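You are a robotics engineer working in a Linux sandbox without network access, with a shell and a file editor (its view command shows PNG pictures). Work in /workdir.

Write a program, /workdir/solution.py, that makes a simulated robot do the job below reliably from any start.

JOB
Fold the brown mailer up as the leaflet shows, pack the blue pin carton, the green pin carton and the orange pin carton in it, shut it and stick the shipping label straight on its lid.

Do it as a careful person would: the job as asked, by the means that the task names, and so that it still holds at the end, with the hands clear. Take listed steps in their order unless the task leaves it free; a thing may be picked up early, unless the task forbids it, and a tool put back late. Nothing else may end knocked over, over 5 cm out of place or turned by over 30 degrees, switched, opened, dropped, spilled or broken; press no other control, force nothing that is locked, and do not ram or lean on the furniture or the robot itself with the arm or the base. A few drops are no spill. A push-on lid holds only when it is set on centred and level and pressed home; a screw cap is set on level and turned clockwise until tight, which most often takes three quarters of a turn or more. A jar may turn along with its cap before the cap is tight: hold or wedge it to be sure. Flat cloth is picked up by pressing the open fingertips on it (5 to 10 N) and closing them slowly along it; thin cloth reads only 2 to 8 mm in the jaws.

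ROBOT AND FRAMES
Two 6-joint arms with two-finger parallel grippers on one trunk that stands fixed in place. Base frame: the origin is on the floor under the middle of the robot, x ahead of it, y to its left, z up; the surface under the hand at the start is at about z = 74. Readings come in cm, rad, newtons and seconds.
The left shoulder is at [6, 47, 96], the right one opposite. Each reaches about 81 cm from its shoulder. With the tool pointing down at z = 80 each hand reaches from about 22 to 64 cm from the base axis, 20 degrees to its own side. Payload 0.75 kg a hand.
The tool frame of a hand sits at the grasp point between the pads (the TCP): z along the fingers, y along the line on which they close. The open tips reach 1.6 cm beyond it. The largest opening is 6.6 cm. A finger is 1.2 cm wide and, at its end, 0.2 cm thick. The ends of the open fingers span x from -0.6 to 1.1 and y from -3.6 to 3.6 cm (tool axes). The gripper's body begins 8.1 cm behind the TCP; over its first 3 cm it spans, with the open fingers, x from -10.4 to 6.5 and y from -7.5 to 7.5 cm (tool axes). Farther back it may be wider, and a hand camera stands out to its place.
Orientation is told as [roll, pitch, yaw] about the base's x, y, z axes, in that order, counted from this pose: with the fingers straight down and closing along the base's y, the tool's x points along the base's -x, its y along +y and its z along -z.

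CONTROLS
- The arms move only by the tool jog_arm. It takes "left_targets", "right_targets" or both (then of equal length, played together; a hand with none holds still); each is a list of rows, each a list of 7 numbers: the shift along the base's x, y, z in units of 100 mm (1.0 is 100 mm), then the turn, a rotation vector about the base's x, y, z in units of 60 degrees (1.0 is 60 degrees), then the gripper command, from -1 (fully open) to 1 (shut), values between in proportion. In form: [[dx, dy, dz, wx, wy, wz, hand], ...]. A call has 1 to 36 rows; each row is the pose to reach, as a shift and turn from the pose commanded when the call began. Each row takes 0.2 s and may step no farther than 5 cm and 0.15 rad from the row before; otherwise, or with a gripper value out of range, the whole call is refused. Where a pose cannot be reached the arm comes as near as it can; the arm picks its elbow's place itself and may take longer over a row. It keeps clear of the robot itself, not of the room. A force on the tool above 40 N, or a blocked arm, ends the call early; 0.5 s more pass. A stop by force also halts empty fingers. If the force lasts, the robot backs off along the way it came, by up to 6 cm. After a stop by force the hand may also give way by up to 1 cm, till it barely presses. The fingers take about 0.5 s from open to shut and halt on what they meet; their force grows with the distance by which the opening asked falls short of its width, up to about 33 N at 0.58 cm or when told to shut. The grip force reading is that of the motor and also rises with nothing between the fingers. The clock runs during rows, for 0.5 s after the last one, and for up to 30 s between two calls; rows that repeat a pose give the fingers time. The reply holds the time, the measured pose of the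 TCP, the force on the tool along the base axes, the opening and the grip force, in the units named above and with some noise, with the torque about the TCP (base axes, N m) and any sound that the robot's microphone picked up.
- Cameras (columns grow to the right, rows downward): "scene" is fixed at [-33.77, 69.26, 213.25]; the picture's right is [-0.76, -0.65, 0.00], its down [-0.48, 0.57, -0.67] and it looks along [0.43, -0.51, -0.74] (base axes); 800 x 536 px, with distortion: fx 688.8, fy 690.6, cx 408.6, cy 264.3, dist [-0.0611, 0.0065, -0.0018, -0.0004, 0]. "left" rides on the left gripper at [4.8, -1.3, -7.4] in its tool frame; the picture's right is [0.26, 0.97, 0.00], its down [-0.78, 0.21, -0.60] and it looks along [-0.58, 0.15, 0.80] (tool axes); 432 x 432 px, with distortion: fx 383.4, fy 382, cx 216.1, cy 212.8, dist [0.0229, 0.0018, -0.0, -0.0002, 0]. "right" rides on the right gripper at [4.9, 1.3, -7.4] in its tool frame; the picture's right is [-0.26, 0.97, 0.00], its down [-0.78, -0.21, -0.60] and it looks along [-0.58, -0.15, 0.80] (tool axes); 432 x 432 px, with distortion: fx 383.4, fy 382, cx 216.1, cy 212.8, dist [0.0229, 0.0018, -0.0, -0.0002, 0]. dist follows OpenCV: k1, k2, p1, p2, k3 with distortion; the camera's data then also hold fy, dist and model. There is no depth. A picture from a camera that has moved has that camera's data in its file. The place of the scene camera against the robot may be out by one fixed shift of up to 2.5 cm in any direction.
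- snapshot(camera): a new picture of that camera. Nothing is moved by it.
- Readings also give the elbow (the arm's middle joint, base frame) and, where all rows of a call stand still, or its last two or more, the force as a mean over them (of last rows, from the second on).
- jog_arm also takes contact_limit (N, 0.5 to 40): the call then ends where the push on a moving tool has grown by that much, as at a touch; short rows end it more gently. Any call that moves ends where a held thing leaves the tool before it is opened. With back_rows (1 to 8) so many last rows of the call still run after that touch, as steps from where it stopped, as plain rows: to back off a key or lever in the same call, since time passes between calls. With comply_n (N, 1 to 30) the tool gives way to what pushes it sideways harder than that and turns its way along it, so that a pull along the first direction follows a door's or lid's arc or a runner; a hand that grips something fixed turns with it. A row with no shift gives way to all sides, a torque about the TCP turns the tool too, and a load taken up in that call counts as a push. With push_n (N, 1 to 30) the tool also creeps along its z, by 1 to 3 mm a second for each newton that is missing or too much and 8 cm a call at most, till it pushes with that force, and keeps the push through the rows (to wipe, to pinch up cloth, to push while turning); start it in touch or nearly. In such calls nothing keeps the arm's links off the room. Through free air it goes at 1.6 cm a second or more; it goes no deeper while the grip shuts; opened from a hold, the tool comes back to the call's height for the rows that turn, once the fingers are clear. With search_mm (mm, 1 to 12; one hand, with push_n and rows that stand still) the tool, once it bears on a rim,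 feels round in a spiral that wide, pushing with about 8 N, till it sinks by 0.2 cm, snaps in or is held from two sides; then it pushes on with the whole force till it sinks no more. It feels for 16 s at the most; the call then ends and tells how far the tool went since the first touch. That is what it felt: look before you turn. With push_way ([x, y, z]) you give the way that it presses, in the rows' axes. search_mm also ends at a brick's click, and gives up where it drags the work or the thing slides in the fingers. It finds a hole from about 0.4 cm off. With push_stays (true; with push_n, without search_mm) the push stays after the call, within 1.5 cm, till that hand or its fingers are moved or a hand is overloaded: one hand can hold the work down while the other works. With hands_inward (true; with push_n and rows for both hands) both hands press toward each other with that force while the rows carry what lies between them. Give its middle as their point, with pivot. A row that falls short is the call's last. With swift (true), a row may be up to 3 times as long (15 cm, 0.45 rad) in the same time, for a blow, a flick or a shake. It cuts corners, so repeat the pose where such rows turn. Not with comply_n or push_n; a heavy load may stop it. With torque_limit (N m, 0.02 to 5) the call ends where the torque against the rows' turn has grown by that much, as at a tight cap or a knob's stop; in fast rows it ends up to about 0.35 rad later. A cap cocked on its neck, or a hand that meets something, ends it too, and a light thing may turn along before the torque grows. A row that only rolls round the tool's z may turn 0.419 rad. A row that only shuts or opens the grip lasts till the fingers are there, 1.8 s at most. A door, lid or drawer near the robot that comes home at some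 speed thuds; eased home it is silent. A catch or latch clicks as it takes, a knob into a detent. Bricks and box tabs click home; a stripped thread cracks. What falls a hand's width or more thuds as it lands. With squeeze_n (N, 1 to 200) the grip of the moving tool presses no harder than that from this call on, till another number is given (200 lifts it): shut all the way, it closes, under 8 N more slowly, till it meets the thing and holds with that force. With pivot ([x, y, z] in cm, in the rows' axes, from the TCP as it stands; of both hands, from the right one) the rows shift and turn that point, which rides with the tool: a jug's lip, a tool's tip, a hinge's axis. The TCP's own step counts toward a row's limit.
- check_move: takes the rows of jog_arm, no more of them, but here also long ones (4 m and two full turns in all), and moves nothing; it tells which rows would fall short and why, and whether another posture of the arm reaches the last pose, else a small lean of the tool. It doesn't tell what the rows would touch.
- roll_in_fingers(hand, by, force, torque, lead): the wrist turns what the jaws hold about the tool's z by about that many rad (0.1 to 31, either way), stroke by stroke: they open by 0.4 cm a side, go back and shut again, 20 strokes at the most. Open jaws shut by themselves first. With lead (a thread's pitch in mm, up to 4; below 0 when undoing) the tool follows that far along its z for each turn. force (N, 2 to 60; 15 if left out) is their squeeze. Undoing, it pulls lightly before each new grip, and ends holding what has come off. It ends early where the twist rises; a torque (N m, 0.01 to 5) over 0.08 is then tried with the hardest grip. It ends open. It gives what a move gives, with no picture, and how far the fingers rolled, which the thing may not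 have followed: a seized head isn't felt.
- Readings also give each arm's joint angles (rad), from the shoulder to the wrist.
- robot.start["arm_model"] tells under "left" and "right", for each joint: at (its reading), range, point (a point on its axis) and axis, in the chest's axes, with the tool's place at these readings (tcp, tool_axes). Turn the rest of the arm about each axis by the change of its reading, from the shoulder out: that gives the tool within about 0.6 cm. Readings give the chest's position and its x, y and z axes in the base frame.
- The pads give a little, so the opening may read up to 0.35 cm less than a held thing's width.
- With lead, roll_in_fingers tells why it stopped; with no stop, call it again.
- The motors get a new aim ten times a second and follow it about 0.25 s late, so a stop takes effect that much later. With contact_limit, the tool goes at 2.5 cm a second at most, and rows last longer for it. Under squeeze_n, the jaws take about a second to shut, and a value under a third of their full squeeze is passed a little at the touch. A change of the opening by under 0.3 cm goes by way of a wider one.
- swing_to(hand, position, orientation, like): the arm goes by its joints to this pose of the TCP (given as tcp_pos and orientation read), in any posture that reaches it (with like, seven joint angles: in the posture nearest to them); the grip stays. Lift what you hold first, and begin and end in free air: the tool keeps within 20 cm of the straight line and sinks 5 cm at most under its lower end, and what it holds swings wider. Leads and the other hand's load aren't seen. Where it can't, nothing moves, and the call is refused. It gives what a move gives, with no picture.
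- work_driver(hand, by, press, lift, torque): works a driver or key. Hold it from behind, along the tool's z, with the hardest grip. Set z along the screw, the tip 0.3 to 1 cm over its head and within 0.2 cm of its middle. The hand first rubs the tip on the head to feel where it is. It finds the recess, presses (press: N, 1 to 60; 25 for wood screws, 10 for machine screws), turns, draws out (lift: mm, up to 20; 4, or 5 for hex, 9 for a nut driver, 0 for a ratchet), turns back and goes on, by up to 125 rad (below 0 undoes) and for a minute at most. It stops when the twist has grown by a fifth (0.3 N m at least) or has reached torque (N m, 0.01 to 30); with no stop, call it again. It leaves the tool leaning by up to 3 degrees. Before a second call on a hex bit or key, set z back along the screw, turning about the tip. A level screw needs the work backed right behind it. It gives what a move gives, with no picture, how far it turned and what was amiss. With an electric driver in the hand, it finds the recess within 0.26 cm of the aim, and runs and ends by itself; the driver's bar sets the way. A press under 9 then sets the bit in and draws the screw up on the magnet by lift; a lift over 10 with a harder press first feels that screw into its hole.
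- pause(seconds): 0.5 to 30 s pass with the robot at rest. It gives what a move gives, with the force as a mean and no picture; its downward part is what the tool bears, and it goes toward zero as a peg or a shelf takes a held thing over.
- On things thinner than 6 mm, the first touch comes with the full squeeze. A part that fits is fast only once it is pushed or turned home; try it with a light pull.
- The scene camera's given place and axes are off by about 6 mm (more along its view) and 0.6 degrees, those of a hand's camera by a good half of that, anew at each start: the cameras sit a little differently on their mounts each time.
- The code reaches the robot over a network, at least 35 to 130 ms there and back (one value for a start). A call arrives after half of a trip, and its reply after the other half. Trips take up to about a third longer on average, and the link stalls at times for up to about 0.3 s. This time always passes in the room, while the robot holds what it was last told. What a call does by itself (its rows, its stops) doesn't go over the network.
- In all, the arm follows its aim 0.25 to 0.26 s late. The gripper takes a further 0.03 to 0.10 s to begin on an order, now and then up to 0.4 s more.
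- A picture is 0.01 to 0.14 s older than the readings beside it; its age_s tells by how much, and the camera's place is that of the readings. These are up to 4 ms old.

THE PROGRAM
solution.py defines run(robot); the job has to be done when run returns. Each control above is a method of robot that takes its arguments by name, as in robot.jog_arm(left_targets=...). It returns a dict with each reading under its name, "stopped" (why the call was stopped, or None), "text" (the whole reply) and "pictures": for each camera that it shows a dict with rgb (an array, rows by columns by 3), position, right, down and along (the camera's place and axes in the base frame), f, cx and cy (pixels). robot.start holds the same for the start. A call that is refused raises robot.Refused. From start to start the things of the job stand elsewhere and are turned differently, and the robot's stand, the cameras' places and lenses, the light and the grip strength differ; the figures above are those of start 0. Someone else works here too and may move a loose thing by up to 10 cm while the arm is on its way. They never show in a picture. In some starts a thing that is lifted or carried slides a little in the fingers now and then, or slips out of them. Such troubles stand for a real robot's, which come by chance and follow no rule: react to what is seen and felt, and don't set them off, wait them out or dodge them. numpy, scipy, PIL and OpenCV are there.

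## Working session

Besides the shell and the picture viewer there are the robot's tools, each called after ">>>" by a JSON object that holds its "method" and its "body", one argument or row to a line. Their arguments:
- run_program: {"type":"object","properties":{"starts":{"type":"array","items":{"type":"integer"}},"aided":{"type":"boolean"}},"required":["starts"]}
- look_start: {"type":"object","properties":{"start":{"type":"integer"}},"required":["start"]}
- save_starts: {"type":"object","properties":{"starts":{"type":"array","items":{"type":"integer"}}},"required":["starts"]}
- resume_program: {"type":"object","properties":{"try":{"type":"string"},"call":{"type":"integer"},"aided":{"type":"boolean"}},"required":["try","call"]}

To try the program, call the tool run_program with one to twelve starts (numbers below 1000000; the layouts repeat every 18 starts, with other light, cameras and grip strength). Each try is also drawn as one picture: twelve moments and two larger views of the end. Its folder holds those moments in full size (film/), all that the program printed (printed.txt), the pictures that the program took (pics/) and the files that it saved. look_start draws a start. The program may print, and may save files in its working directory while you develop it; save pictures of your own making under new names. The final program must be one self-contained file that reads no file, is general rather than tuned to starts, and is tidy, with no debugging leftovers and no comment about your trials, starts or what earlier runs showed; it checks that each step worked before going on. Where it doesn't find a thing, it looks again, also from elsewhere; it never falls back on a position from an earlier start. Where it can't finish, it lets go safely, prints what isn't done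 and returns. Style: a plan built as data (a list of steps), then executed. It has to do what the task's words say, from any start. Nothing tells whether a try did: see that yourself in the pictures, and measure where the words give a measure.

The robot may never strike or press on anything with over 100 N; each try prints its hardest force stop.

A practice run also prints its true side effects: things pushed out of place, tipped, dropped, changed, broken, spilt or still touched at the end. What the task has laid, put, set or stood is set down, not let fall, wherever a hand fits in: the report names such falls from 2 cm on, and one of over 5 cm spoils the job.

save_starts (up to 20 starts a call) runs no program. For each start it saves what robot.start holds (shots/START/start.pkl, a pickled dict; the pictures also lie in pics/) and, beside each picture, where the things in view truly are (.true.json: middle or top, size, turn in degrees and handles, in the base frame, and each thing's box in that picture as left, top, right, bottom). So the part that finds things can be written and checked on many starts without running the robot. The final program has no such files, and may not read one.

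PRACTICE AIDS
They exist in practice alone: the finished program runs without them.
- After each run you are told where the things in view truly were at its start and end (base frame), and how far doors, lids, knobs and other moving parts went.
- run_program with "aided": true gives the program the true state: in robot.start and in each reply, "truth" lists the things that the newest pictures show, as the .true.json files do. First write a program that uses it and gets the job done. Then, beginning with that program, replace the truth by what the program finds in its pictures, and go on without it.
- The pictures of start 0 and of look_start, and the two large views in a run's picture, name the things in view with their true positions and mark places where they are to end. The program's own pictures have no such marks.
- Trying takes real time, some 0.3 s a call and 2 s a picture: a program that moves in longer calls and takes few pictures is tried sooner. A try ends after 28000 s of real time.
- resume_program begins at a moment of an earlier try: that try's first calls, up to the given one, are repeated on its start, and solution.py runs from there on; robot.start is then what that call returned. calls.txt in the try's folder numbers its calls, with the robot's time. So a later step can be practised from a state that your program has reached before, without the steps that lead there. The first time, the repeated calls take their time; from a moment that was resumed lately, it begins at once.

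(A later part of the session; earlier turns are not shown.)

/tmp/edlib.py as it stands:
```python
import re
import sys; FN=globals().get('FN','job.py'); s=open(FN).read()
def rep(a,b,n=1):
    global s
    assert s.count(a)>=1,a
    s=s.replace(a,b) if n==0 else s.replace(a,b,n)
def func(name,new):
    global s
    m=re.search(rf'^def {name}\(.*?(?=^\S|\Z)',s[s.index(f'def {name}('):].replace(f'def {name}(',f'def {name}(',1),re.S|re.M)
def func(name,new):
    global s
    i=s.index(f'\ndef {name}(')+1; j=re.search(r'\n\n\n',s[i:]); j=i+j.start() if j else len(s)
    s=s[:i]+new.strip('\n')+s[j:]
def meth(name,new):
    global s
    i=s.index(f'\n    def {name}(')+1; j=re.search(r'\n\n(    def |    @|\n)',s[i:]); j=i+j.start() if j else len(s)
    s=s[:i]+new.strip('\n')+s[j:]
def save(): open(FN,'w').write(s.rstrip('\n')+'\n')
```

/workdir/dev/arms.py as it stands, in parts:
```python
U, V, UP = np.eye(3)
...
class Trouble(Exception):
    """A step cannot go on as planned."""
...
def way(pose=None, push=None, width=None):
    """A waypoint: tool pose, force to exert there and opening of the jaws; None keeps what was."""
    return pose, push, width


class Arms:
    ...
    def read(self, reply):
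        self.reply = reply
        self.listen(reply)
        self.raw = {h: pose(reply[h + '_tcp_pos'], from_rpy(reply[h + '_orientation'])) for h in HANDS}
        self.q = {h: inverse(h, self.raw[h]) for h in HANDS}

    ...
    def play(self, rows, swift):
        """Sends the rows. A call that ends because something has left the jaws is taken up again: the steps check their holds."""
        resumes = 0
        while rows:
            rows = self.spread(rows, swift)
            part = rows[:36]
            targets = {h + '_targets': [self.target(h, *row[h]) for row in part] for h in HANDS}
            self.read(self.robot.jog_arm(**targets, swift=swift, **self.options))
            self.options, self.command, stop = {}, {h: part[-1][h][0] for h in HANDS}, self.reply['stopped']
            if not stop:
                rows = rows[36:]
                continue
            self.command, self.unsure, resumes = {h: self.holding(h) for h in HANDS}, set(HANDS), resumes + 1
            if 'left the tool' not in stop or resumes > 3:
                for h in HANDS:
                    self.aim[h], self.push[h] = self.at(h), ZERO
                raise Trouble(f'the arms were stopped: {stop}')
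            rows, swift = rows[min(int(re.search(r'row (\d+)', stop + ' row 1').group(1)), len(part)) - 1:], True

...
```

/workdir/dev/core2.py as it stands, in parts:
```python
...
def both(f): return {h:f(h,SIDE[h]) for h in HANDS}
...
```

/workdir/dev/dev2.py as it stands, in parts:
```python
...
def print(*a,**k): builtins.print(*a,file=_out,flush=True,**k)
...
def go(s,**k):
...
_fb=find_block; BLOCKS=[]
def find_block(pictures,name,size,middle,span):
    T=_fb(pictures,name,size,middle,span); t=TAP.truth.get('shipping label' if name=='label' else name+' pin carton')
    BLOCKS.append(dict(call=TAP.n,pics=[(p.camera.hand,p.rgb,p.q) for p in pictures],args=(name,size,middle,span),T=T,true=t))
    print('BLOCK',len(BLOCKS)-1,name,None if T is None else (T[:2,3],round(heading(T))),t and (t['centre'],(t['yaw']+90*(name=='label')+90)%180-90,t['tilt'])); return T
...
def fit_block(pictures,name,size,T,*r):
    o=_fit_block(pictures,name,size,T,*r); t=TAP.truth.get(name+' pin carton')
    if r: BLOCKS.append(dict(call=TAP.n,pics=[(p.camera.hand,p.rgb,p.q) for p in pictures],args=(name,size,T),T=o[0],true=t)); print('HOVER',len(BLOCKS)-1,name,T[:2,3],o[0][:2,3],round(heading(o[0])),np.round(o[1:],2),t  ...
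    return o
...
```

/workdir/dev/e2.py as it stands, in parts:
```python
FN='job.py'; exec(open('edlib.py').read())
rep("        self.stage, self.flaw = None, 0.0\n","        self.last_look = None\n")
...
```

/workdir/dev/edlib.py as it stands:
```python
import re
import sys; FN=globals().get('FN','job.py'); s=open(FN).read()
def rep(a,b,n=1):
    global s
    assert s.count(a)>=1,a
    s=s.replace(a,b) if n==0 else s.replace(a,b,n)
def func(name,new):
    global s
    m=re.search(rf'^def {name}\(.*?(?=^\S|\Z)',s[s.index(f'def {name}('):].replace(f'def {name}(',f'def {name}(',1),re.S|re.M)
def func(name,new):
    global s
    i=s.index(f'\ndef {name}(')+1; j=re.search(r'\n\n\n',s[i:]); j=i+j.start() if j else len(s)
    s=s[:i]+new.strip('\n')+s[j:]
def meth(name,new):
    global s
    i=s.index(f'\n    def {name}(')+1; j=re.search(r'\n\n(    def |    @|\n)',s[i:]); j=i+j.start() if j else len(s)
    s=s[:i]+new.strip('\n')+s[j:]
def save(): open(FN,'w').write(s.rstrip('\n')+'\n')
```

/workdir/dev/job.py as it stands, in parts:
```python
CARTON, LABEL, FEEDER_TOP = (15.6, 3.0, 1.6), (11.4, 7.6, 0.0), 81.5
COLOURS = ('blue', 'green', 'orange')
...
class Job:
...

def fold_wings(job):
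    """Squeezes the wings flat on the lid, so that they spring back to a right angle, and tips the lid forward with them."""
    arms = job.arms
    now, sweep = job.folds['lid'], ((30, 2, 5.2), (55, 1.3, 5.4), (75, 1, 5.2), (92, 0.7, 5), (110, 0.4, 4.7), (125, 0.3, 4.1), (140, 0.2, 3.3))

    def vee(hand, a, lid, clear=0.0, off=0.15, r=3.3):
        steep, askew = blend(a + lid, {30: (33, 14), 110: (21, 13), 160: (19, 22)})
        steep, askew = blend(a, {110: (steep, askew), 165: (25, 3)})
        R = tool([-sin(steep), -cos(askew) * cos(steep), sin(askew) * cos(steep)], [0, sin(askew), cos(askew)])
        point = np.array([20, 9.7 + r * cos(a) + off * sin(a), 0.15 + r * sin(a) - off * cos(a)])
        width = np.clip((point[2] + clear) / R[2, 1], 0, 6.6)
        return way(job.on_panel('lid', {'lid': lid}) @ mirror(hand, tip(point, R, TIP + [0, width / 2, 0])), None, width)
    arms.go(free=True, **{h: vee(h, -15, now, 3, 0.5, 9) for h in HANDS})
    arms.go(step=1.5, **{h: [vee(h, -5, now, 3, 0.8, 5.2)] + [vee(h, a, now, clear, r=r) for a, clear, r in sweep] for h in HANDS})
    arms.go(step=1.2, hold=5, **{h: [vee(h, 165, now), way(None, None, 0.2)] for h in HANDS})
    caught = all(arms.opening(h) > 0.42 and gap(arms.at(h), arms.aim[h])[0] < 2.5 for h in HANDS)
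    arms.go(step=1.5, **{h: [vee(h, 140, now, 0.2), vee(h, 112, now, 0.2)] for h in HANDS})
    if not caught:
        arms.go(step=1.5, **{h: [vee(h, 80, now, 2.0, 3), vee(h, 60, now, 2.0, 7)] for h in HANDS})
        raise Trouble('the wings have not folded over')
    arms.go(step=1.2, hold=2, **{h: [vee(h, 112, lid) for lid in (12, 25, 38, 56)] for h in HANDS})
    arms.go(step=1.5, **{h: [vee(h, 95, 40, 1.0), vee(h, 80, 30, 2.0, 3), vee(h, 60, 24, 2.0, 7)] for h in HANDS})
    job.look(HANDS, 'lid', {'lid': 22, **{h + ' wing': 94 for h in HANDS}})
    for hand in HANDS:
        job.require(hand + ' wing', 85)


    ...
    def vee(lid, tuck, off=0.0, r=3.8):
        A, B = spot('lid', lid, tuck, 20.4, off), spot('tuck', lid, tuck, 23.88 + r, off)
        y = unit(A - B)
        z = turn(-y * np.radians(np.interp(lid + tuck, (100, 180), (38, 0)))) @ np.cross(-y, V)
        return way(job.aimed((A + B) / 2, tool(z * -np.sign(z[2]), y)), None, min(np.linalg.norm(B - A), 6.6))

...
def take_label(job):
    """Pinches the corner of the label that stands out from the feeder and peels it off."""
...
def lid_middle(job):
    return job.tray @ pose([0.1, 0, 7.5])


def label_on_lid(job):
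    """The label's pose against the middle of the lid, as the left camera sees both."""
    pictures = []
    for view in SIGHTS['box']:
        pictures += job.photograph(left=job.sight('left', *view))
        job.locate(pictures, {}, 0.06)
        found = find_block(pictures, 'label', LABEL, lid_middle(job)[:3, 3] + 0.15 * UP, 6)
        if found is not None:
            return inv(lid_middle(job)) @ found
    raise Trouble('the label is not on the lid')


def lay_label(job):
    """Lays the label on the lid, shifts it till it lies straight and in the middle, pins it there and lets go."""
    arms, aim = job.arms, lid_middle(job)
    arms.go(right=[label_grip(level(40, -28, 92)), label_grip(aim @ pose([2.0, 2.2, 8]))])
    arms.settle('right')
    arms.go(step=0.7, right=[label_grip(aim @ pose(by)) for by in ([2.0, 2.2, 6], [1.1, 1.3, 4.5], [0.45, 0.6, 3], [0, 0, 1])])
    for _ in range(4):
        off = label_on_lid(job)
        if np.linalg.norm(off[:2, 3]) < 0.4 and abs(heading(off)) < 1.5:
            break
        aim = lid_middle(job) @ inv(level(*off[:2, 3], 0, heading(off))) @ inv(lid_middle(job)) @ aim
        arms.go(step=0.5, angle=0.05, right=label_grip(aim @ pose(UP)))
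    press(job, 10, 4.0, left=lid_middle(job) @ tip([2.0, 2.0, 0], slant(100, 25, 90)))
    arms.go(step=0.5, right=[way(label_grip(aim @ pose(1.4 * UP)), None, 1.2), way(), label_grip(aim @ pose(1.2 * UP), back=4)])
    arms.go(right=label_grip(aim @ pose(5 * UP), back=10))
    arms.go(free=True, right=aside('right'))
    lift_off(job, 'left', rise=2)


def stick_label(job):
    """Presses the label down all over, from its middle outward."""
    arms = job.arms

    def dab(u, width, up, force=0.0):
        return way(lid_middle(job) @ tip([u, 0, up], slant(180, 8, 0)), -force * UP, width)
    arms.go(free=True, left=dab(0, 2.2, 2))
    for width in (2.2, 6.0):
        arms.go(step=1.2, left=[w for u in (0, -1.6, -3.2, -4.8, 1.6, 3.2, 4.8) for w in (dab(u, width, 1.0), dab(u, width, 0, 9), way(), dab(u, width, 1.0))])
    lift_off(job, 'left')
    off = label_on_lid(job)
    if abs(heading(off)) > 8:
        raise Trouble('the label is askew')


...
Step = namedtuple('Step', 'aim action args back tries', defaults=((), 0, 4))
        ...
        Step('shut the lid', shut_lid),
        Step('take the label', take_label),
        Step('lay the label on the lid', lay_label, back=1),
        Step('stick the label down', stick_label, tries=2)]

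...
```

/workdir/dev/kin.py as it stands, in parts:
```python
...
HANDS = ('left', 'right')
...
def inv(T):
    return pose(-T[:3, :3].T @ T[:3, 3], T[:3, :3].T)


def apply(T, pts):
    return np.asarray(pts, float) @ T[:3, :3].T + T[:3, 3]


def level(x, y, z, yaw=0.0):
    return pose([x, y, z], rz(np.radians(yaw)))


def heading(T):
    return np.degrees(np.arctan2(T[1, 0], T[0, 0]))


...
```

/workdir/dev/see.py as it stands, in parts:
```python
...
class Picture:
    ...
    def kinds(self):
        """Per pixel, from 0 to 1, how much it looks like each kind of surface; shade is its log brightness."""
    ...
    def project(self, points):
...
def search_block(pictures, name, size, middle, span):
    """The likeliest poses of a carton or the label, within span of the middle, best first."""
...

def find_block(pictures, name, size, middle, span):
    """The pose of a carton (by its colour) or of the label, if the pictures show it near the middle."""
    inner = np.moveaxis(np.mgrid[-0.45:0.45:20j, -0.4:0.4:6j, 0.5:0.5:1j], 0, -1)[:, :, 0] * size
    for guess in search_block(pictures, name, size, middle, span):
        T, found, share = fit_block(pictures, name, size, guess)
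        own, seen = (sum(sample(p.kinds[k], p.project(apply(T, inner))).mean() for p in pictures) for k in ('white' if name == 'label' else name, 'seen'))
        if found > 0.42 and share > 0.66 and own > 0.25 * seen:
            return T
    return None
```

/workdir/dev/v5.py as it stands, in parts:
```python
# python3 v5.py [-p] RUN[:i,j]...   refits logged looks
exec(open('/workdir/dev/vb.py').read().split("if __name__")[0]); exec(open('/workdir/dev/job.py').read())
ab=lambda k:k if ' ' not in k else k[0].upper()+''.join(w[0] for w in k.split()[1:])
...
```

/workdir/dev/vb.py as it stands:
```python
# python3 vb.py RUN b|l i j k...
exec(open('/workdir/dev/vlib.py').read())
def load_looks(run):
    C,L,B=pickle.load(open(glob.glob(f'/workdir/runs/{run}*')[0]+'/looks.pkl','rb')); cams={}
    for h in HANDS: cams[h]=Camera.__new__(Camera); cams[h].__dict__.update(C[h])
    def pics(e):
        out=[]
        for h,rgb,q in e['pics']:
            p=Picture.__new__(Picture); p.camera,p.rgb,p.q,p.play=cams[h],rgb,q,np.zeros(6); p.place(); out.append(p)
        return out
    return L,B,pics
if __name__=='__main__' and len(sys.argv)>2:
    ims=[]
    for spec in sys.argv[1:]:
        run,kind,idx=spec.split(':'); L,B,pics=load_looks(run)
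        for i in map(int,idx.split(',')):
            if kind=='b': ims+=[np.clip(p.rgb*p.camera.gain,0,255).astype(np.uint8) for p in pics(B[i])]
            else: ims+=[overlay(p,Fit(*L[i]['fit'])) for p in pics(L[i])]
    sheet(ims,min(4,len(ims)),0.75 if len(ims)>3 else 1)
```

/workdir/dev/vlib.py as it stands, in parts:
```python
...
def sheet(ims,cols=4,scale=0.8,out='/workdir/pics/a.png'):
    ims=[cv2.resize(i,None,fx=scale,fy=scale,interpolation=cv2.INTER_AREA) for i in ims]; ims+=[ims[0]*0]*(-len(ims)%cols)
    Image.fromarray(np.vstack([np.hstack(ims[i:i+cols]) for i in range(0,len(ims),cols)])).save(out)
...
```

View /workdir/runs/095_start45/film.png

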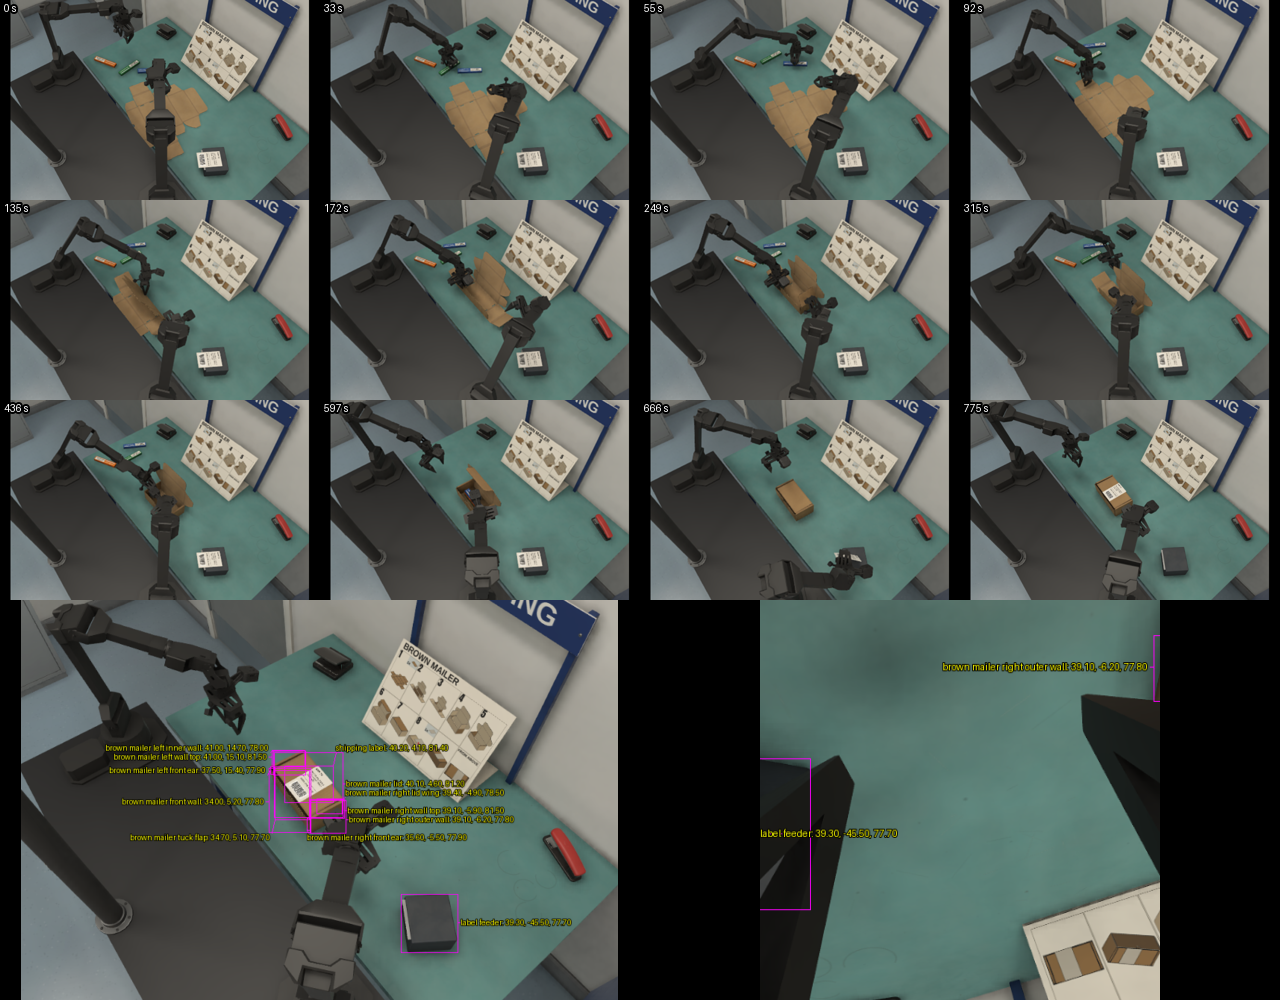

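```bash
cd /workdir/dev; for d in ../runs/095* ../runs/091_start3[1-5]; do echo "${d##*/} $(sed -n '/^== take_label /,/^== stick_label/p' $d/out.txt | grep "BLOCK\|take_label:8[23][89]\|take_label:825" | head -5 | sed -E 's/\|.*//; s/BLOCK [0-9]+ label//; s/array//; s/ +/ /g; s/\.\[[0-9]+\] take_label:[0-9]+//' | tr '\n' ' ' | cut -c1-330)"; done; cat > v8.py <<'EOF'
exec(open('/workdir/dev/vb.py').read().split("if __name__")[0]); exec(open('/workdir/dev/job.py').read())
ims=[]
for spec in sys.argv[1:]:
    run,idx=spec.split(':'); L,B,pics=load_looks(run)
    for i in map(int,idx.split(',')):
        e=B[i]; P=pics(e); name,size,middle,span=e['args']
        for g in search_block(P,name,size,middle,span):
            T,found,share=fit_block(P,name,size,g); print(i,g[:2,3],heading(g),T[:2,3],round(heading(T)),round(found,2),round(share,2))
        T,_,_=fit_block(P,name,size,next(search_block(P,name,size,middle,span)))
        p=P[-1]; im=np.clip(p.rgb*p.camera.gain,0,255).astype(np.uint8).copy()
        cv2.polylines(im,[np.round(p.project(apply(T,np.array([[1,1,0],[1,-1,0],[-1,-1,0],[-1,1,0]])*np.array(size)/2))).astype(np.int32)],True,(255,0,0))
        ims+=[im,np.repeat((p.kinds['white']*255).astype(np.uint8)[...,None],3,2)]
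sheet(ims,4,0.8)
EOF
python3 v8.py 095_start45:18,19,20,32
```

```text
095_start42  (([ 48.72, -41.69]), 30) ([49.2, -41.2, 81.5], 30.0, 0)   r: e[0.1 0.3 0.8] F[-1. -2. 8.] w0.0    r: e[ 0.1 0. -0.4] F[ 4. -2. -2.] w0.0   (([39.09, 2.2 ]), -1) ([39.3, 2.4, 82.3], 0.0, 5) 
095_start43  (([ 43.66, -52.31]), -17) ([43.1, -52.7, 81.5], -18.0, 0)   r: e[0.2 0.1 0.8] F[-4. -0. 11.] w0.01    r: e[ 0.1 -0.1 -0.2] F[ 2. -2. -2.] w0.0   None ([38.8, 1.4, 82.3], -1.0, 6)  (([39.14, 1.68]), -1) ([38.8, 1.4, 82.3], -1.0, 6) 
095_start44  (([ 33.72, -42.42]), 25) ([34.5, -42.1, 81.5], 25.0, 0)   r: e[-0. 0.2 0.4] F[-0. -1. 3.] w0.01    r: e[-0.1 0. 0.1] F[ 2. -1. -2.] w0.0   None ([38.5, 2.2, 82.4], 2.0, 8)  (([38.18, 2.01]), 2) ([38.5, 2.2, 82.5], 2.0, 9) 
095_start45  (([ 37.55, -43.75]), -34) ([37.1, -44.2, 81.5], -34.0, 0)   r: e[0.3 0.2 0.6] F[-14. -4. 25.] w0.04    r: e[0.1 0.1 0.1] F[-0. -0. -3.] w0.0   (([39.5 , 1.52]), -17) ([39.2, 1.0, 82.2], -17.0, 6)  None ([38.8, 1.7, 82.2], -5.0, 8) 
095_start46  (([ 35.75, -42.91]), -23) ([35.7, -43.1, 81.5], -23.0, 0)   r: e[0.1 0.2 0.6] F[-2. -1. 11.] w0.13    r: e[ 0.2 -0. -0. ] F[ 1. 0. -2.] w0.0   (([39.61, 1.57]), -8) ([39.7, 1.2, 82.2], -8.0, 5)  (([39.26, 1.99]), -3) ([39.4, 1.6, 82.3], -3.0, 6) 
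095_start47  (([ 43.65, -36.55]), 20) ([43.8, -36.7, 81.5], 19.0, 0)   r: e[-0.1 0. 0.8] F[-0. -3. 6.] w0.0    r: e[0. 0.1 0. ] F[ 2. -1. -3.] w0.0   (([38.64, 2.29]), -4) ([38.9, 2.2, 82.3], -4.0, 4) 
095_start48  (([ 44.95, -49.38]), -3) ([45.0, -49.7, 81.5], -3.0, 0)   r: e[0. 0.1 0.6] F[-4. 0. 9.] w0.0    r: e[ 0.2 -0.1 -0.2] F[ 2. -2. -1.] w0.0   None ([39.3, 1.5, 82.2], -5.0, 4)  (([38.9 , 2.14]), -4) ([39.2, 1.5, 82.2], -5.0, 4) 
095_start54  (([ 36.99, -55.85]), -24) ([36.8, -55.5, 81.5], -24.0, 0)   r: e[0.2 0.2 0.5] F[-1. -1. 7.] w0.1    r: e[ 0.1 -0. 0.1] F[ 1. 1. -2.] w0.0   None ([38.6, 1.7, 82.6], -8.0, 10)  (([39.04, 1.49]), -8) ([38.6, 1.7, 82.5], -8.0, 10) 
095_start55  (([ 36.06, -45.09]), 9) ([36.4, -45.0, 81.5], 9.0, 0)   r: e[-0. -0.1 0.7] F[-2. -2. 10.] w0.05    r: e[-0. -0.1 -0.1] F[ 3. -1. -1.] w0.0   (([38.79, 1.97]), -3) ([38.6, 2.0, 82.1], -2.0, 3) 
095_start56  (([ 49.37, -31.7 ]), 23) ([49.5, -32.1, 81.5], 23.0, 0)   r: e[-0.2 0.1 0.4] F[ 0. -0. 2.] w0.0    r: e[ 0. -0.2 -0.4] F[ 4. -0. -2.] w0.0   (([39.91, 1.46]), -3) ([40.3, 1.0, 82.3], -3.0, 6)  (([39.59, 2.02]), -3) ([40.0, 1.6, 82.4], -3.0, 7) 
095_start58  (([ 49.55, -43.88]), 15) ([50.0, -43.7, 81.5], 15.0, 0)   r: e[0.1 0.5 0.2] F[ 0. -3. 3.] w0.0    r: e[ 0. 0. -0.5] F[ 3. -2. -2.] w0.0   (([37.64, 2.32]), 0) ([38.4, 2.3, 82.2], 0.0, 4) 
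095_start59  (([ 45.19, -34.08]), 6) ([45.7, -34.4, 81.5], 5.0, 0)   r: e[0.1 0. 0.7] F[-1. -2. 8.] w0.0    r: e[ 0.1 0. -0. ] F[ 3. 1. -3.] w0.0   None ([38.6, 2.0, 82.4], -1.0, 7)  (([38.26, 2.3 ]), 0) ([38.6, 2.0, 82.4], -1.0, 7) 
091_start31  (([ 32.17, -36.54]), 30) ([32.5, -36.3, 81.5], 30.0, 0)   r: e[-0.1 0. 0.2] F[ 1. -4. 7.] w0.07   (([39.6 , 1.49]), -2) ([39.8, 1.5, 82.3], -2.0, 6) 
091_start32  (([ 53.65, -45.1 ]), -18) ([54.0, -44.8, 81.5], -18.0, 0)   r: e[0.1 0.1 0.3] F[-6. -1. 8.] w0.03   (([38.73, 2.34]), -2) ([39.0, 2.4, 82.3], -2.0, 6) 
091_start33  (([ 37.49, -47.93]), -28) ([37.1, -48.0, 81.5], -28.0, 0)   r: e[-0. 0.3 0.4] F[-5. -2. 13.] w0.1   None ([38.9, 2.0, 82.4], -7.0, 8)  (([39.14, 2.15]), -7) ([38.9, 2.0, 82.4], -7.0, 8)  None ([38.5, 2.3, 82.3], -3.0, 8) 
091_start34  (([ 48.36, -43.55]), 30) ([48.9, -43.1, 81.5], 31.0, 0)   r: e[-0.2 0.2 0.6] F[-3. -1. 5.] w0.0   (([38.94, 2.42]), -1) ([39.1, 2.6, 82.3], -1.0, 6) 
091_start35  (([ 44.92, -33.97]), -1) ([44.6, -33.7, 81.5], -1.0, 0)   r: e[ 0.1 -0.1 0.5] F[-1. -2. 6.] w0.02   (([39.42, 1.55]), 0) ([39.0, 1.6, 82.2], 1.0, 5) 
18 [39.39  1.34] -18.0 [39.51  1.51] -17 0.68 0.68
18 [42.89  0.34] -18.0 [42.67  0.5 ] -18 0.2 0.2
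18 [35.89  2.34] -18.0 [36.14  2.58] -18 0.18 0.18
19 [38.92  1.83] -6.000000000000001 [39.02  2.25] -5 0.62 0.62
19 [42.42  1.33] -6.000000000000001 [42.14  1.36] -13 0.16 0.16
19 [35.42  2.33] -6.000000000000001 [35.45  2.57] -5 0.18 0.18
20 [39.28  1.91] -6.000000000000001 [39.02  2.23] -5 0.64 0.64
20 [42.78  1.41] -6.000000000000001 [42.2   1.94] -5 0.21 0.21
20 [35.78  2.41] -6.000000000000001 [35.8   2.52] -5 0.2 0.2
32 [40.64  4.52] -6.000000000000001 [40.46  4.74] -5 1.0 1.0
32 [37.14  5.02] -6.000000000000001 [37.84  4.99] -5 0.39 0.39
32 [44.14  4.52] 0.0 [43.73  4.44] -5 0.34 0.36
```

View /workdir/pics/a.png

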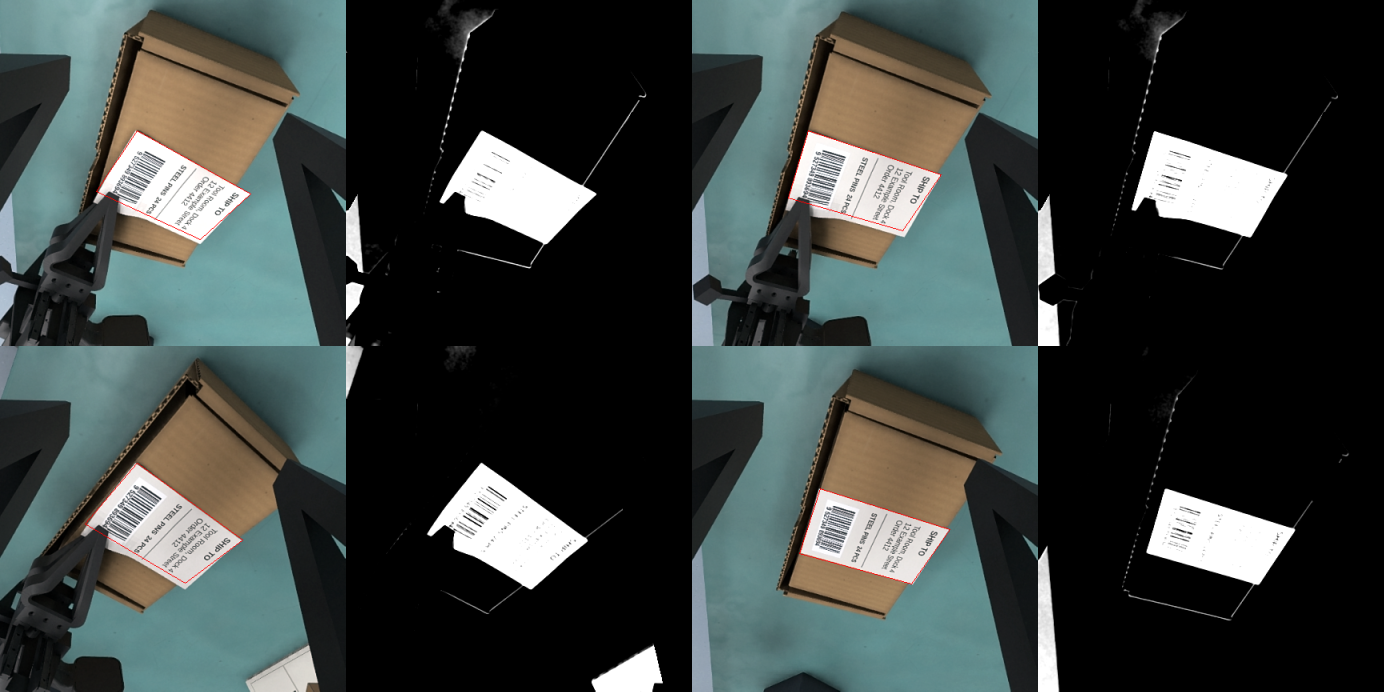

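```bash
cd /workdir; python3 - <<'EOF'
import json,glob
f=sorted(glob.glob('/workdir/shots/0/**/*scene*.true.json',recursive=True)+glob.glob('/workdir/shots/0/*scene*.true.json'))[0]
d=json.load(open(f)); d=d if isinstance(d,list) else d.get('things',d)
for t in d:
    if 'label' in t['name'] or t['name'] in('brown mailer lid','brown mailer') or 'leaf' in t['name']: print(t)
EOF
ls pics | head -50
```

```text
{'name': 'brown mailer', 'centre': [32.5, -18.5, 74.1], 'size': [21.6, 11.3, 0.3], 'yaw': -100.0, 'tilt': 0, 'foot_top_z': [74.0, 74.3], 'box': [396, 264, 487, 332]}
{'name': 'shipping label', 'centre': [36.9, -55.5, 81.5], 'size': [7.6, 11.4, 0.0], 'yaw': -114.0, 'tilt': 0, 'foot_top_z': [81.4, 81.6], 'box': [493, 178, 536, 211]}
a.png
blank.png
leaf.png
m0.png
m1.png
m2.png
```

View /workdir/pics/leaf.png

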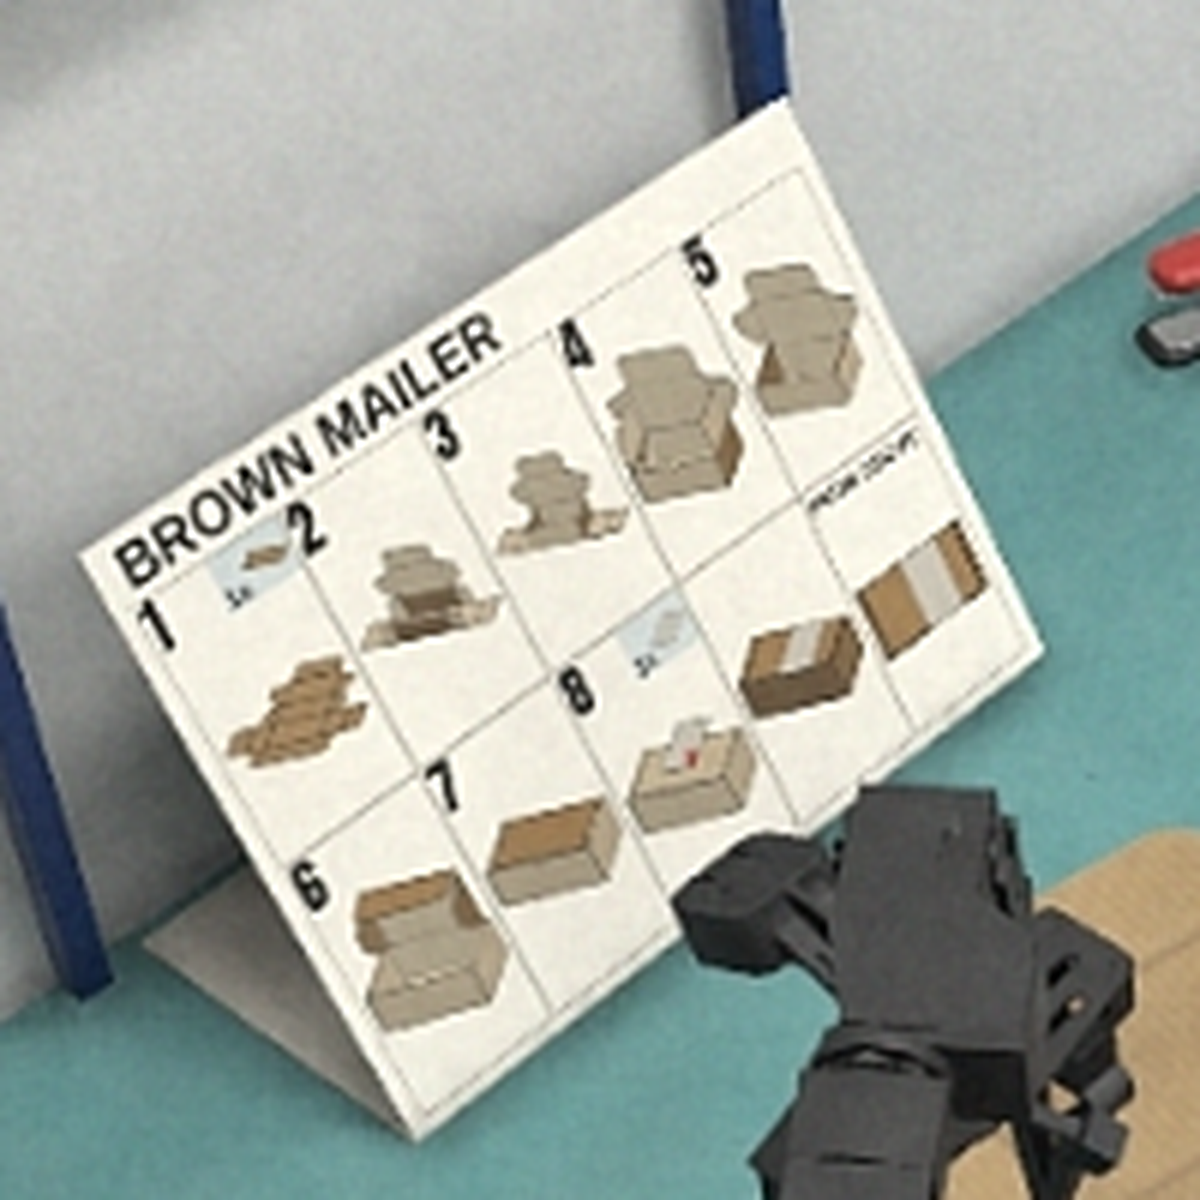

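```bash
cd /workdir; ls runs/095_start54 runs/095_start54/film | head -40; cat start0/pics/*scene.json | head -c 1500
```

```text
runs/095_start54:
calls.txt
film
film.png
looks.pkl
marks.pkl
out.txt
pics
printed.txt
solution.py

runs/095_start54/film:
00_0s.png
01_22s.png
02_57s.png
03_81s.png
04_103s.png
05_151s.png
06_195s.png
07_285s.png
08_355s.png
09_441s.png
10_607s.png
11_670s.png
{"position": [-33.77, 69.26, 213.25], "right": [-0.7605, -0.6493, 0.0], "down": [-0.4838, 0.5666, -0.667], "along": [0.4331, -0.5073, -0.745], "f": 688.8, "cx": 408.6, "cy": 264.3, "fy": 690.6, "dist": [-0.0611, 0.0065, -0.0018, -0.0004, 0], "model": "radial", "age_s": 0.014}
```

```bash
cd /workdir/dev; python3 - <<'EOF'
exec(open('/workdir/dev/vb.py').read().split("if __name__")[0]); exec(open('/workdir/dev/job.py').read())
import glob
ims=[]
for d in sorted(glob.glob('/workdir/runs/095*')):
    run=d.split('/')[-1]; L,B,pics=load_looks(run); M=pickle.load(open(d+'/marks.pkl','rb'))
    tr=pickle.loads(M['fold_tuck'])[4]; m=tr['brown mailer']; T=level(m['centre'][0],m['centre'][1],74.0,(m['yaw']+270)%360-180)
    tr2=pickle.loads(M['shut_lid'])[4]
    print(run,[(apply(inv(T),np.array(tr[c+' pin carton']['centre'])).round(1).tolist(),round((tr[c+' pin carton']['yaw']-m['yaw']+90)%180-90)) for c in COLOURS],[round(tr2[f'brown mailer {h} lid wing']['now']) for h in HANDS])
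    if run.endswith('58'):
        for i in (25,26): ims+=[np.clip(p.rgb*p.camera.gain,0,255).astype(np.uint8) for p in pics(L[i])]
sheet(ims,4,0.9)
EOF
```

```text
095_start42 [([-0.9, 0.2, 4.3], 0), ([-1.1, -0.1, 1.1], -1), ([-1.1, 0.7, 2.7], 1)] [94, 95]
095_start43 [([-1.2, 0.2, 1.1], 2), ([-1.0, -0.3, 4.3], 0), ([-0.9, -0.2, 2.7], 0)] [101, 101]
095_start44 [([-0.7, -0.3, 2.7], 1), ([-0.9, -0.1, 1.1], 1), ([-0.7, -0.5, 4.3], 1)] [94, 94]
095_start45 [([-1.1, -0.0, 4.3], 0), ([-1.2, -0.0, 1.1], 0), ([-1.2, -0.1, 2.7], 0)] [94, 94]
095_start46 [([-0.9, -0.0, 1.1], 0), ([-0.7, -0.0, 2.7], 0), ([-0.9, -0.2, 4.3], 0)] [101, 101]
095_start47 [([-1.0, 0.2, 1.1], 1), ([-0.9, -0.4, 2.7], 1), ([-1.2, -0.3, 4.3], 1)] [93, 93]
095_start48 [([-1.3, 0.1, 2.7], 0), ([-1.1, -0.1, 4.3], 1), ([-1.3, 0.3, 1.1], 0)] [94, 95]
095_start54 [([-0.9, 0.3, 4.3], 0), ([-1.1, -0.2, 1.1], 0), ([-1.0, 0.0, 2.7], 0)] [94, 94]
095_start55 [([-0.9, 0.0, 2.7], 0), ([-0.9, -0.1, 1.1], 0), ([-1.0, 0.0, 4.3], 0)] [95, 95]
095_start56 [([-0.7, -0.4, 4.3], 1), ([-1.1, -0.0, 1.1], 1), ([-0.7, -0.5, 2.7], 1)] [94, 94]
095_start58 [([-0.8, 0.4, 4.3], 0), ([-1.1, 0.5, 1.1], 2), ([-0.8, 0.6, 2.7], 1)] [102, 101]
095_start59 [([-0.8, 0.0, 2.7], 1), ([-1.0, 0.2, 1.1], 1), ([-1.0, 0.0, 4.3], 1)] [94, 94]
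```

View /workdir/pics/a.png

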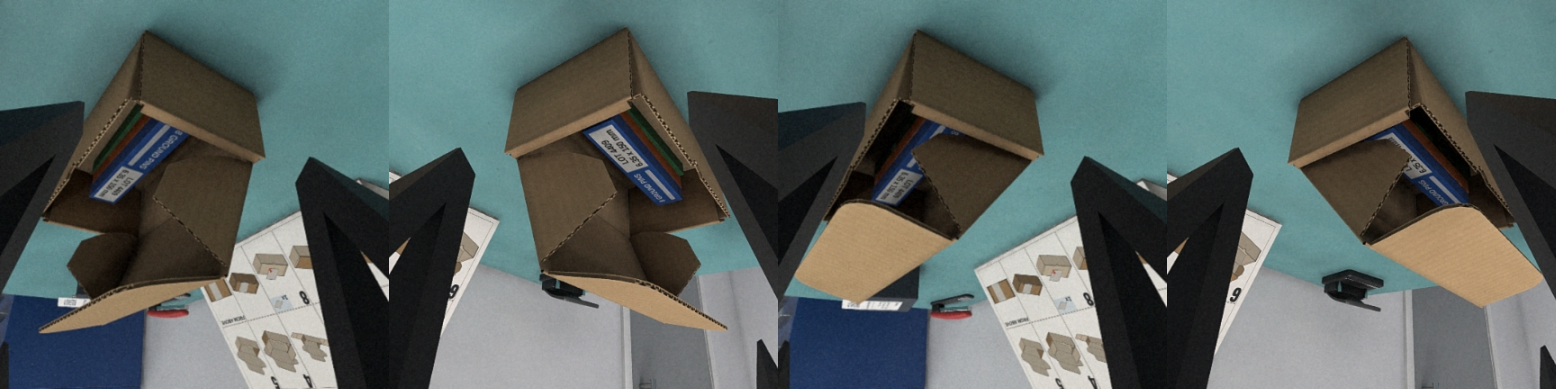

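```bash
cd /workdir/dev; for s in 42 43 46 58; do echo "## $s"; sed -n '/^== fold_wings /,/^== shut_lid/p' ../runs/095_start$s/out.txt | cut -c1-290 | sed -E 's/ (L|R)(o|t|i|fe|be)[=~]-?[0-9]+//g; s/front[=~][0-9]+//; s/fold_wings//' | grep -v LOOK; done; grep -n -A8 "^$(grep '^== fold_wings ' ../runs/095_start43/out.txt | awk '{print $4+1}')[:. ]" ../runs/095_start43/calls.txt | cut -c1-120;  grep -n -A8 "^$(grep '^== fold_wings ' ../runs/095_start42/out.txt | awk '{print $4+1}')[:. ]" ../runs/095_start42/calls.txt | cut -c1-120
```

```text
## 42
==  call 300 t 507.7
 .[301] :777 l: e[-0.1 -0.   0.1] F[-3. -0.  0.] w0.41 r: e[ 0. -0. -0.] F[-3. -0.  1.] w0.37 | [39.2  2.3] y-1 t0  back~90 tuck~56 Lw=32 Rw=33
 .[302] :778 l: e[ 0.2  0.4 -0.2] F[ 4.  1. -0.] w2.65 r: e[ 0.2 -0.4 -0.4] F[ 4.  0. -2.] w2.62 | [39.1  2.2] y-1 t0  back~90 lid=-2 tuck=56 Lw=133 Rw=138
 .[303] :779 l: e[ 0.1  0.3 -0.2] F[4. 0. 0.] w0.59 r: e[ 0.1 -0.3 -0.5] F[4. 0. 0.] w0.61 | [39.   2.3] y0 t0  back~90 tuck=55 Lw=172 Rw=172
 .[304] :781 l: e[-0.1 -0.1  0.1] F[-4.  1.  1.] w3.55 r: e[-0.  -0.  -0.2] F[-4. -2.  2.] w3.54 | [39.   2.3] y0 t0  back~90 tuck=55 Lw=113 Rw=116
 .[305] :785 l: e[0.4 0.2 0.2] F[ 3. -0. -1.] w3.49 r: e[ 0.6 -0.4  0.1] F[ 4.  2. -0.] w3.49 | [39.   2.3] y0 t0  back~90 tuck~55 Lw=111 Rw=114
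 .[306] :786 l: e[-0.1  0.  -0.2] F[-1.  0. -2.] w1.55 r: e[-0.1 -0.1 -0.4] F[-1. -1. -2.] w1.58 | [39.   2.3] y0 t0  back~90 tuck~55 Lw=94 Rw=95
== shut_lid call 309 t 528.6
## 43
==  call 304 t 517.2
 .[305] :777 l: e[-0.2 -0.3  0. ] F[-4. -0.  1.] w0.43 r: e[ 0.3 -0.1  0.2] F[-3. -1.  1.] w0.36 | [38.7  1.9] y-2 t0  back~88 tuck~57 Lw=32 Rw=34
 .[306] :778 l: e[ 0.2  0.3 -0.3] F[ 5.  1. -2.] w2.62 r: e[ 0.2 -0.3 -0.4] F[ 4.  1. -2.] w2.66 | [38.7  1.9] y-2 t0  back~88 tuck=56 Lw=136 Rw=134
 .[307] :779 l: e[ 0.1  0.1 -0.3] F[2. 0. 0.] w0.63 r: e[ 0.4 -0.6 -0.3] F[ 2. -2.  0.] w0.54 | [38.6  1.8] y-1 t0  back~88 tuck=56 Lw=172 Rw=172
 .[308] :781 l: e[-0.2 -0.2  0. ] F[-4.  2.  2.] w3.6 r: e[ 0.4 -0.2  0. ] F[-4. -1.  2.] w3.55 | [38.6  1.8] y-1 t0  back~88 tuck=56 Lw=116 Rw=110
 .[309] :785 l: e[ 0.2 -0.1  0.4] F[5. 1. 0.] w3.46 r: e[ 0.7 -0.3  0.2] F[ 4.  1. -1.] w3.46 | [38.6  1.8] y-1 t0  back~88 tuck~56 Lw=115 Rw=111
 .[310] :786 l: e[-0.2 -0.2 -0.2] F[-0.  0. -2.] w1.53 r: e[ 0.4 -0.4 -0.2] F[-0.  0. -2.] w1.57 | [38.5  1.8] y-1 t0  back~88 tuck~56 Lw=101 Rw=101
== shut_lid call 313 t 541.9
## 46
==  call 313 t 517.8
 .[314] :777 l: e[ 0.2  0.4 -0. ] F[-5.  0.  1.] w0.36 r: e[ 0.4 -0.2  0.2] F[-6. -1.  1.] w0.36 | [39.   1.8] y-2 t0  back~88 lid~-2 tuck~59 Lw=32 Rw=33
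 .[315] :778 l: e[ 0.4  0.8 -0.5] F[ 4.  0. -2.] w2.64 r: e[ 0.4 -0.5 -0.4] F[ 2. -0. -3.] w2.64 | [39.   1.8] y-2 t0  back~88 lid=-3 tuck=59 Lw=131 Rw=135
 .[316] :779 l: e[ 0.5  1.  -0.4] F[1. 3. 0.] w0.53 r: e[ 0.3 -0.3 -0.4] F[ 2. -2.  0.] w0.63 | [39.   1.8] y-3 t0  back~88 tuck=59 Lw=172 Rw=172
 .[317] :781 l: e[0.2 0.4 0. ] F[-3.  1.  1.] w3.53 r: e[ 0.2 -0.2  0. ] F[-5. -2.  1.] w3.56 | [39.   1.8] y-3 t0  back~88 tuck=58 Lw=109 Rw=114
 .[318] :785 l: e[0.8 0.6 0.1] F[5. 1. 0.] w3.46 r: e[ 0.6 -0.2  0.1] F[ 4.  3. -1.] w3.46 | [38.9  1.8] y-2 t0  back~88 tuck~58 Lw=108 Rw=113
 .[319] :786 l: e[ 0.1  0.3 -0.2] F[ 0.  1. -2.] w1.52 r: e[ 0.2 -0.3 -0.2] F[-1. -0. -2.] w1.55 | [38.9  1.8] y-2 t0  back~88 tuck~58 Lw=101 Rw=101
== shut_lid call 322 t 543.0
## 58
==  call 304 t 520.9
 .[305] :777 l: e[0.3 0.2 0.2] F[-2.  0.  1.] w0.29 r: e[ 0.2 -0.1  0.6] F[-4. -1.  2.] w0.38 | [39.   2.1] y-2 t0  back~89 lid~-2 tuck~59 Lw=33 Rw=33
 .[306] :778 l: e[ 0.4  0.5 -0.1] F[ 4. -0. -2.] w2.41 r: e[ 0.4 -0.3  0.1] F[ 5. -0. -1.] w2.44 | [39.   2.2] y-2 t0  back~89 lid=-2 tuck=58 Lw=135 Rw=140
 .[307] :779 l: e[ 0.5  0.4 -0.1] F[ 2.  0. -0.] w0.55 r: e[ 0.4 -0.3  0. ] F[ 2. -0.  0.] w0.61 | [38.9  2.2] y-2 t0  back~89 tuck=58 Lw=172 Rw=172
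 .[308] :781 l: e[0.4 0.1 0.4] F[-5.  1.  2.] w3.6 r: e[0.3 0.1 0.5] F[-2. -0.  2.] w3.54 | [38.9  2.2] y-2 t0  back~89 lid=-2 tuck=58 Lw=112 Rw=117
 .[309] :785 l: e[0.6 0.4 0.4] F[ 4. -1. -1.] w3.51 r: e[0.5 0.  0.4] F[ 4.  1. -1.] w3.48 | [38.9  2.2] y-2 t0  back~89 lid~-2 tuck~58 Lw=110 Rw=115
 .[310] :786 l: e[0.3 0.2 0. ] F[-1.  0. -3.] w1.59 r: e[0.2 0.  0.1] F[-0.  0. -3.] w1.59 | [38.9  2.2] y-2 t0  back~89 lid~-2 tuck~58 Lw=102 Rw=101
== shut_lid call 313 t 545.7
305:305 521.3 s jog_arm
306-306 524.6 s jog_arm
307-307 532.0 s jog_arm
308-308 533.2 s jog_arm
309-309 536.0 s jog_arm
310-310 538.6 s jog_arm
311-311 541.9 s jog_arm
312-312 541.9 s snapshot
313-313 542.0 s snapshot
301:301 512.5 s jog_arm
302-302 515.8 s jog_arm
303-303 518.6 s jog_arm
304-304 520.0 s jog_arm
305-305 522.8 s jog_arm
306-306 525.4 s jog_arm
307-307 528.6 s jog_arm
308-308 528.7 s snapshot
309-309 528.8 s snapshot
```

```bash
cd /workdir/dev; cat > e3.py <<'EOF'
FN='job.py'; exec(open('edlib.py').read())
rep('''    arms.go(step=1.2, hold=5, **{h: [vee(h, 165, now), way(None, None, 0.2)] for h in HANDS})
''','''    arms.go(step=1.2, **{h: vee(h, 165, now) for h in HANDS})
    arms.go(**{h: way(None, None, 0.2) for h in HANDS})
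''')
rep('''        found = find_block(pictures, 'label', LABEL, lid_middle(job)[:3, 3] + 0.15 * UP, 6)
''','''        found = find_block(pictures, 'label', LABEL, lid_middle(job)[:3, 3] + 0.15 * UP, 6, 0.45)
''')
rep('''            return inv(lid_middle(job)) @ found
    raise Trouble('the label is not on the lid')
''','''            return inv(lid_middle(job)) @ found
    return None


def require_label(job):
    off = label_on_lid(job)
    if off is None:
        raise Trouble('the label is not on the lid')
    return off
''')
rep('''as the left camera sees both."""''','''as the left camera sees both; None if it is not there."""''')
rep("        off = label_on_lid(job)\n        if np.linalg","        off = require_label(job)\n        if np.linalg")
rep('''    off = label_on_lid(job)
    if abs(heading(off)) > 8:''','''    if abs(heading(require_label(job))) > 8:''')
rep('''def stick_label(job):''','''def bring_label(job):
    if not job.attempt or label_on_lid(job) is None:
        take_label(job)
        lay_label(job)


def stick_label(job):''')
rep('''        Step('take the label', take_label),
        Step('lay the label on the lid', lay_label, back=1),
''','''        Step('lay the label on the lid', bring_label),
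''')
save()
FN='see.py'; exec(open('edlib.py').read())
rep('''def find_block(pictures, name, size, middle, span):
    """The pose of a carton (by its colour) or of the label, if the pictures show it near the middle."""''','''def find_block(pictures, name, size, middle, span, least=0.66):
    """The pose of a carton (by its colour) or of the label, if the pictures show at least that share of its outline near the middle."""''')
rep("share > 0.66 and own","share > least and own")
save()
FN='arms.py'; exec(open('edlib.py').read())
rep("resumes > 3","resumes > 10")
save()
EOF
python3 e3.py; sed -i 's/^def find_block(pictures,name,size,middle,span):/def find_block(pictures,name,size,middle,span,*m):/; s/T=_fb(pictures,name,size,middle,span);/T=_fb(pictures,name,size,middle,span,*m);/' dev2.py; python3 mk2.py retry % shut_lid @ 095_start43:fold_wings 095_start42:fold_wings 095_start46:fold_wings
```

```text
try 095_start43 call 302 t 517.2
try 095_start42 call 298 t 507.7
try 095_start46 call 311 t 517.8
```

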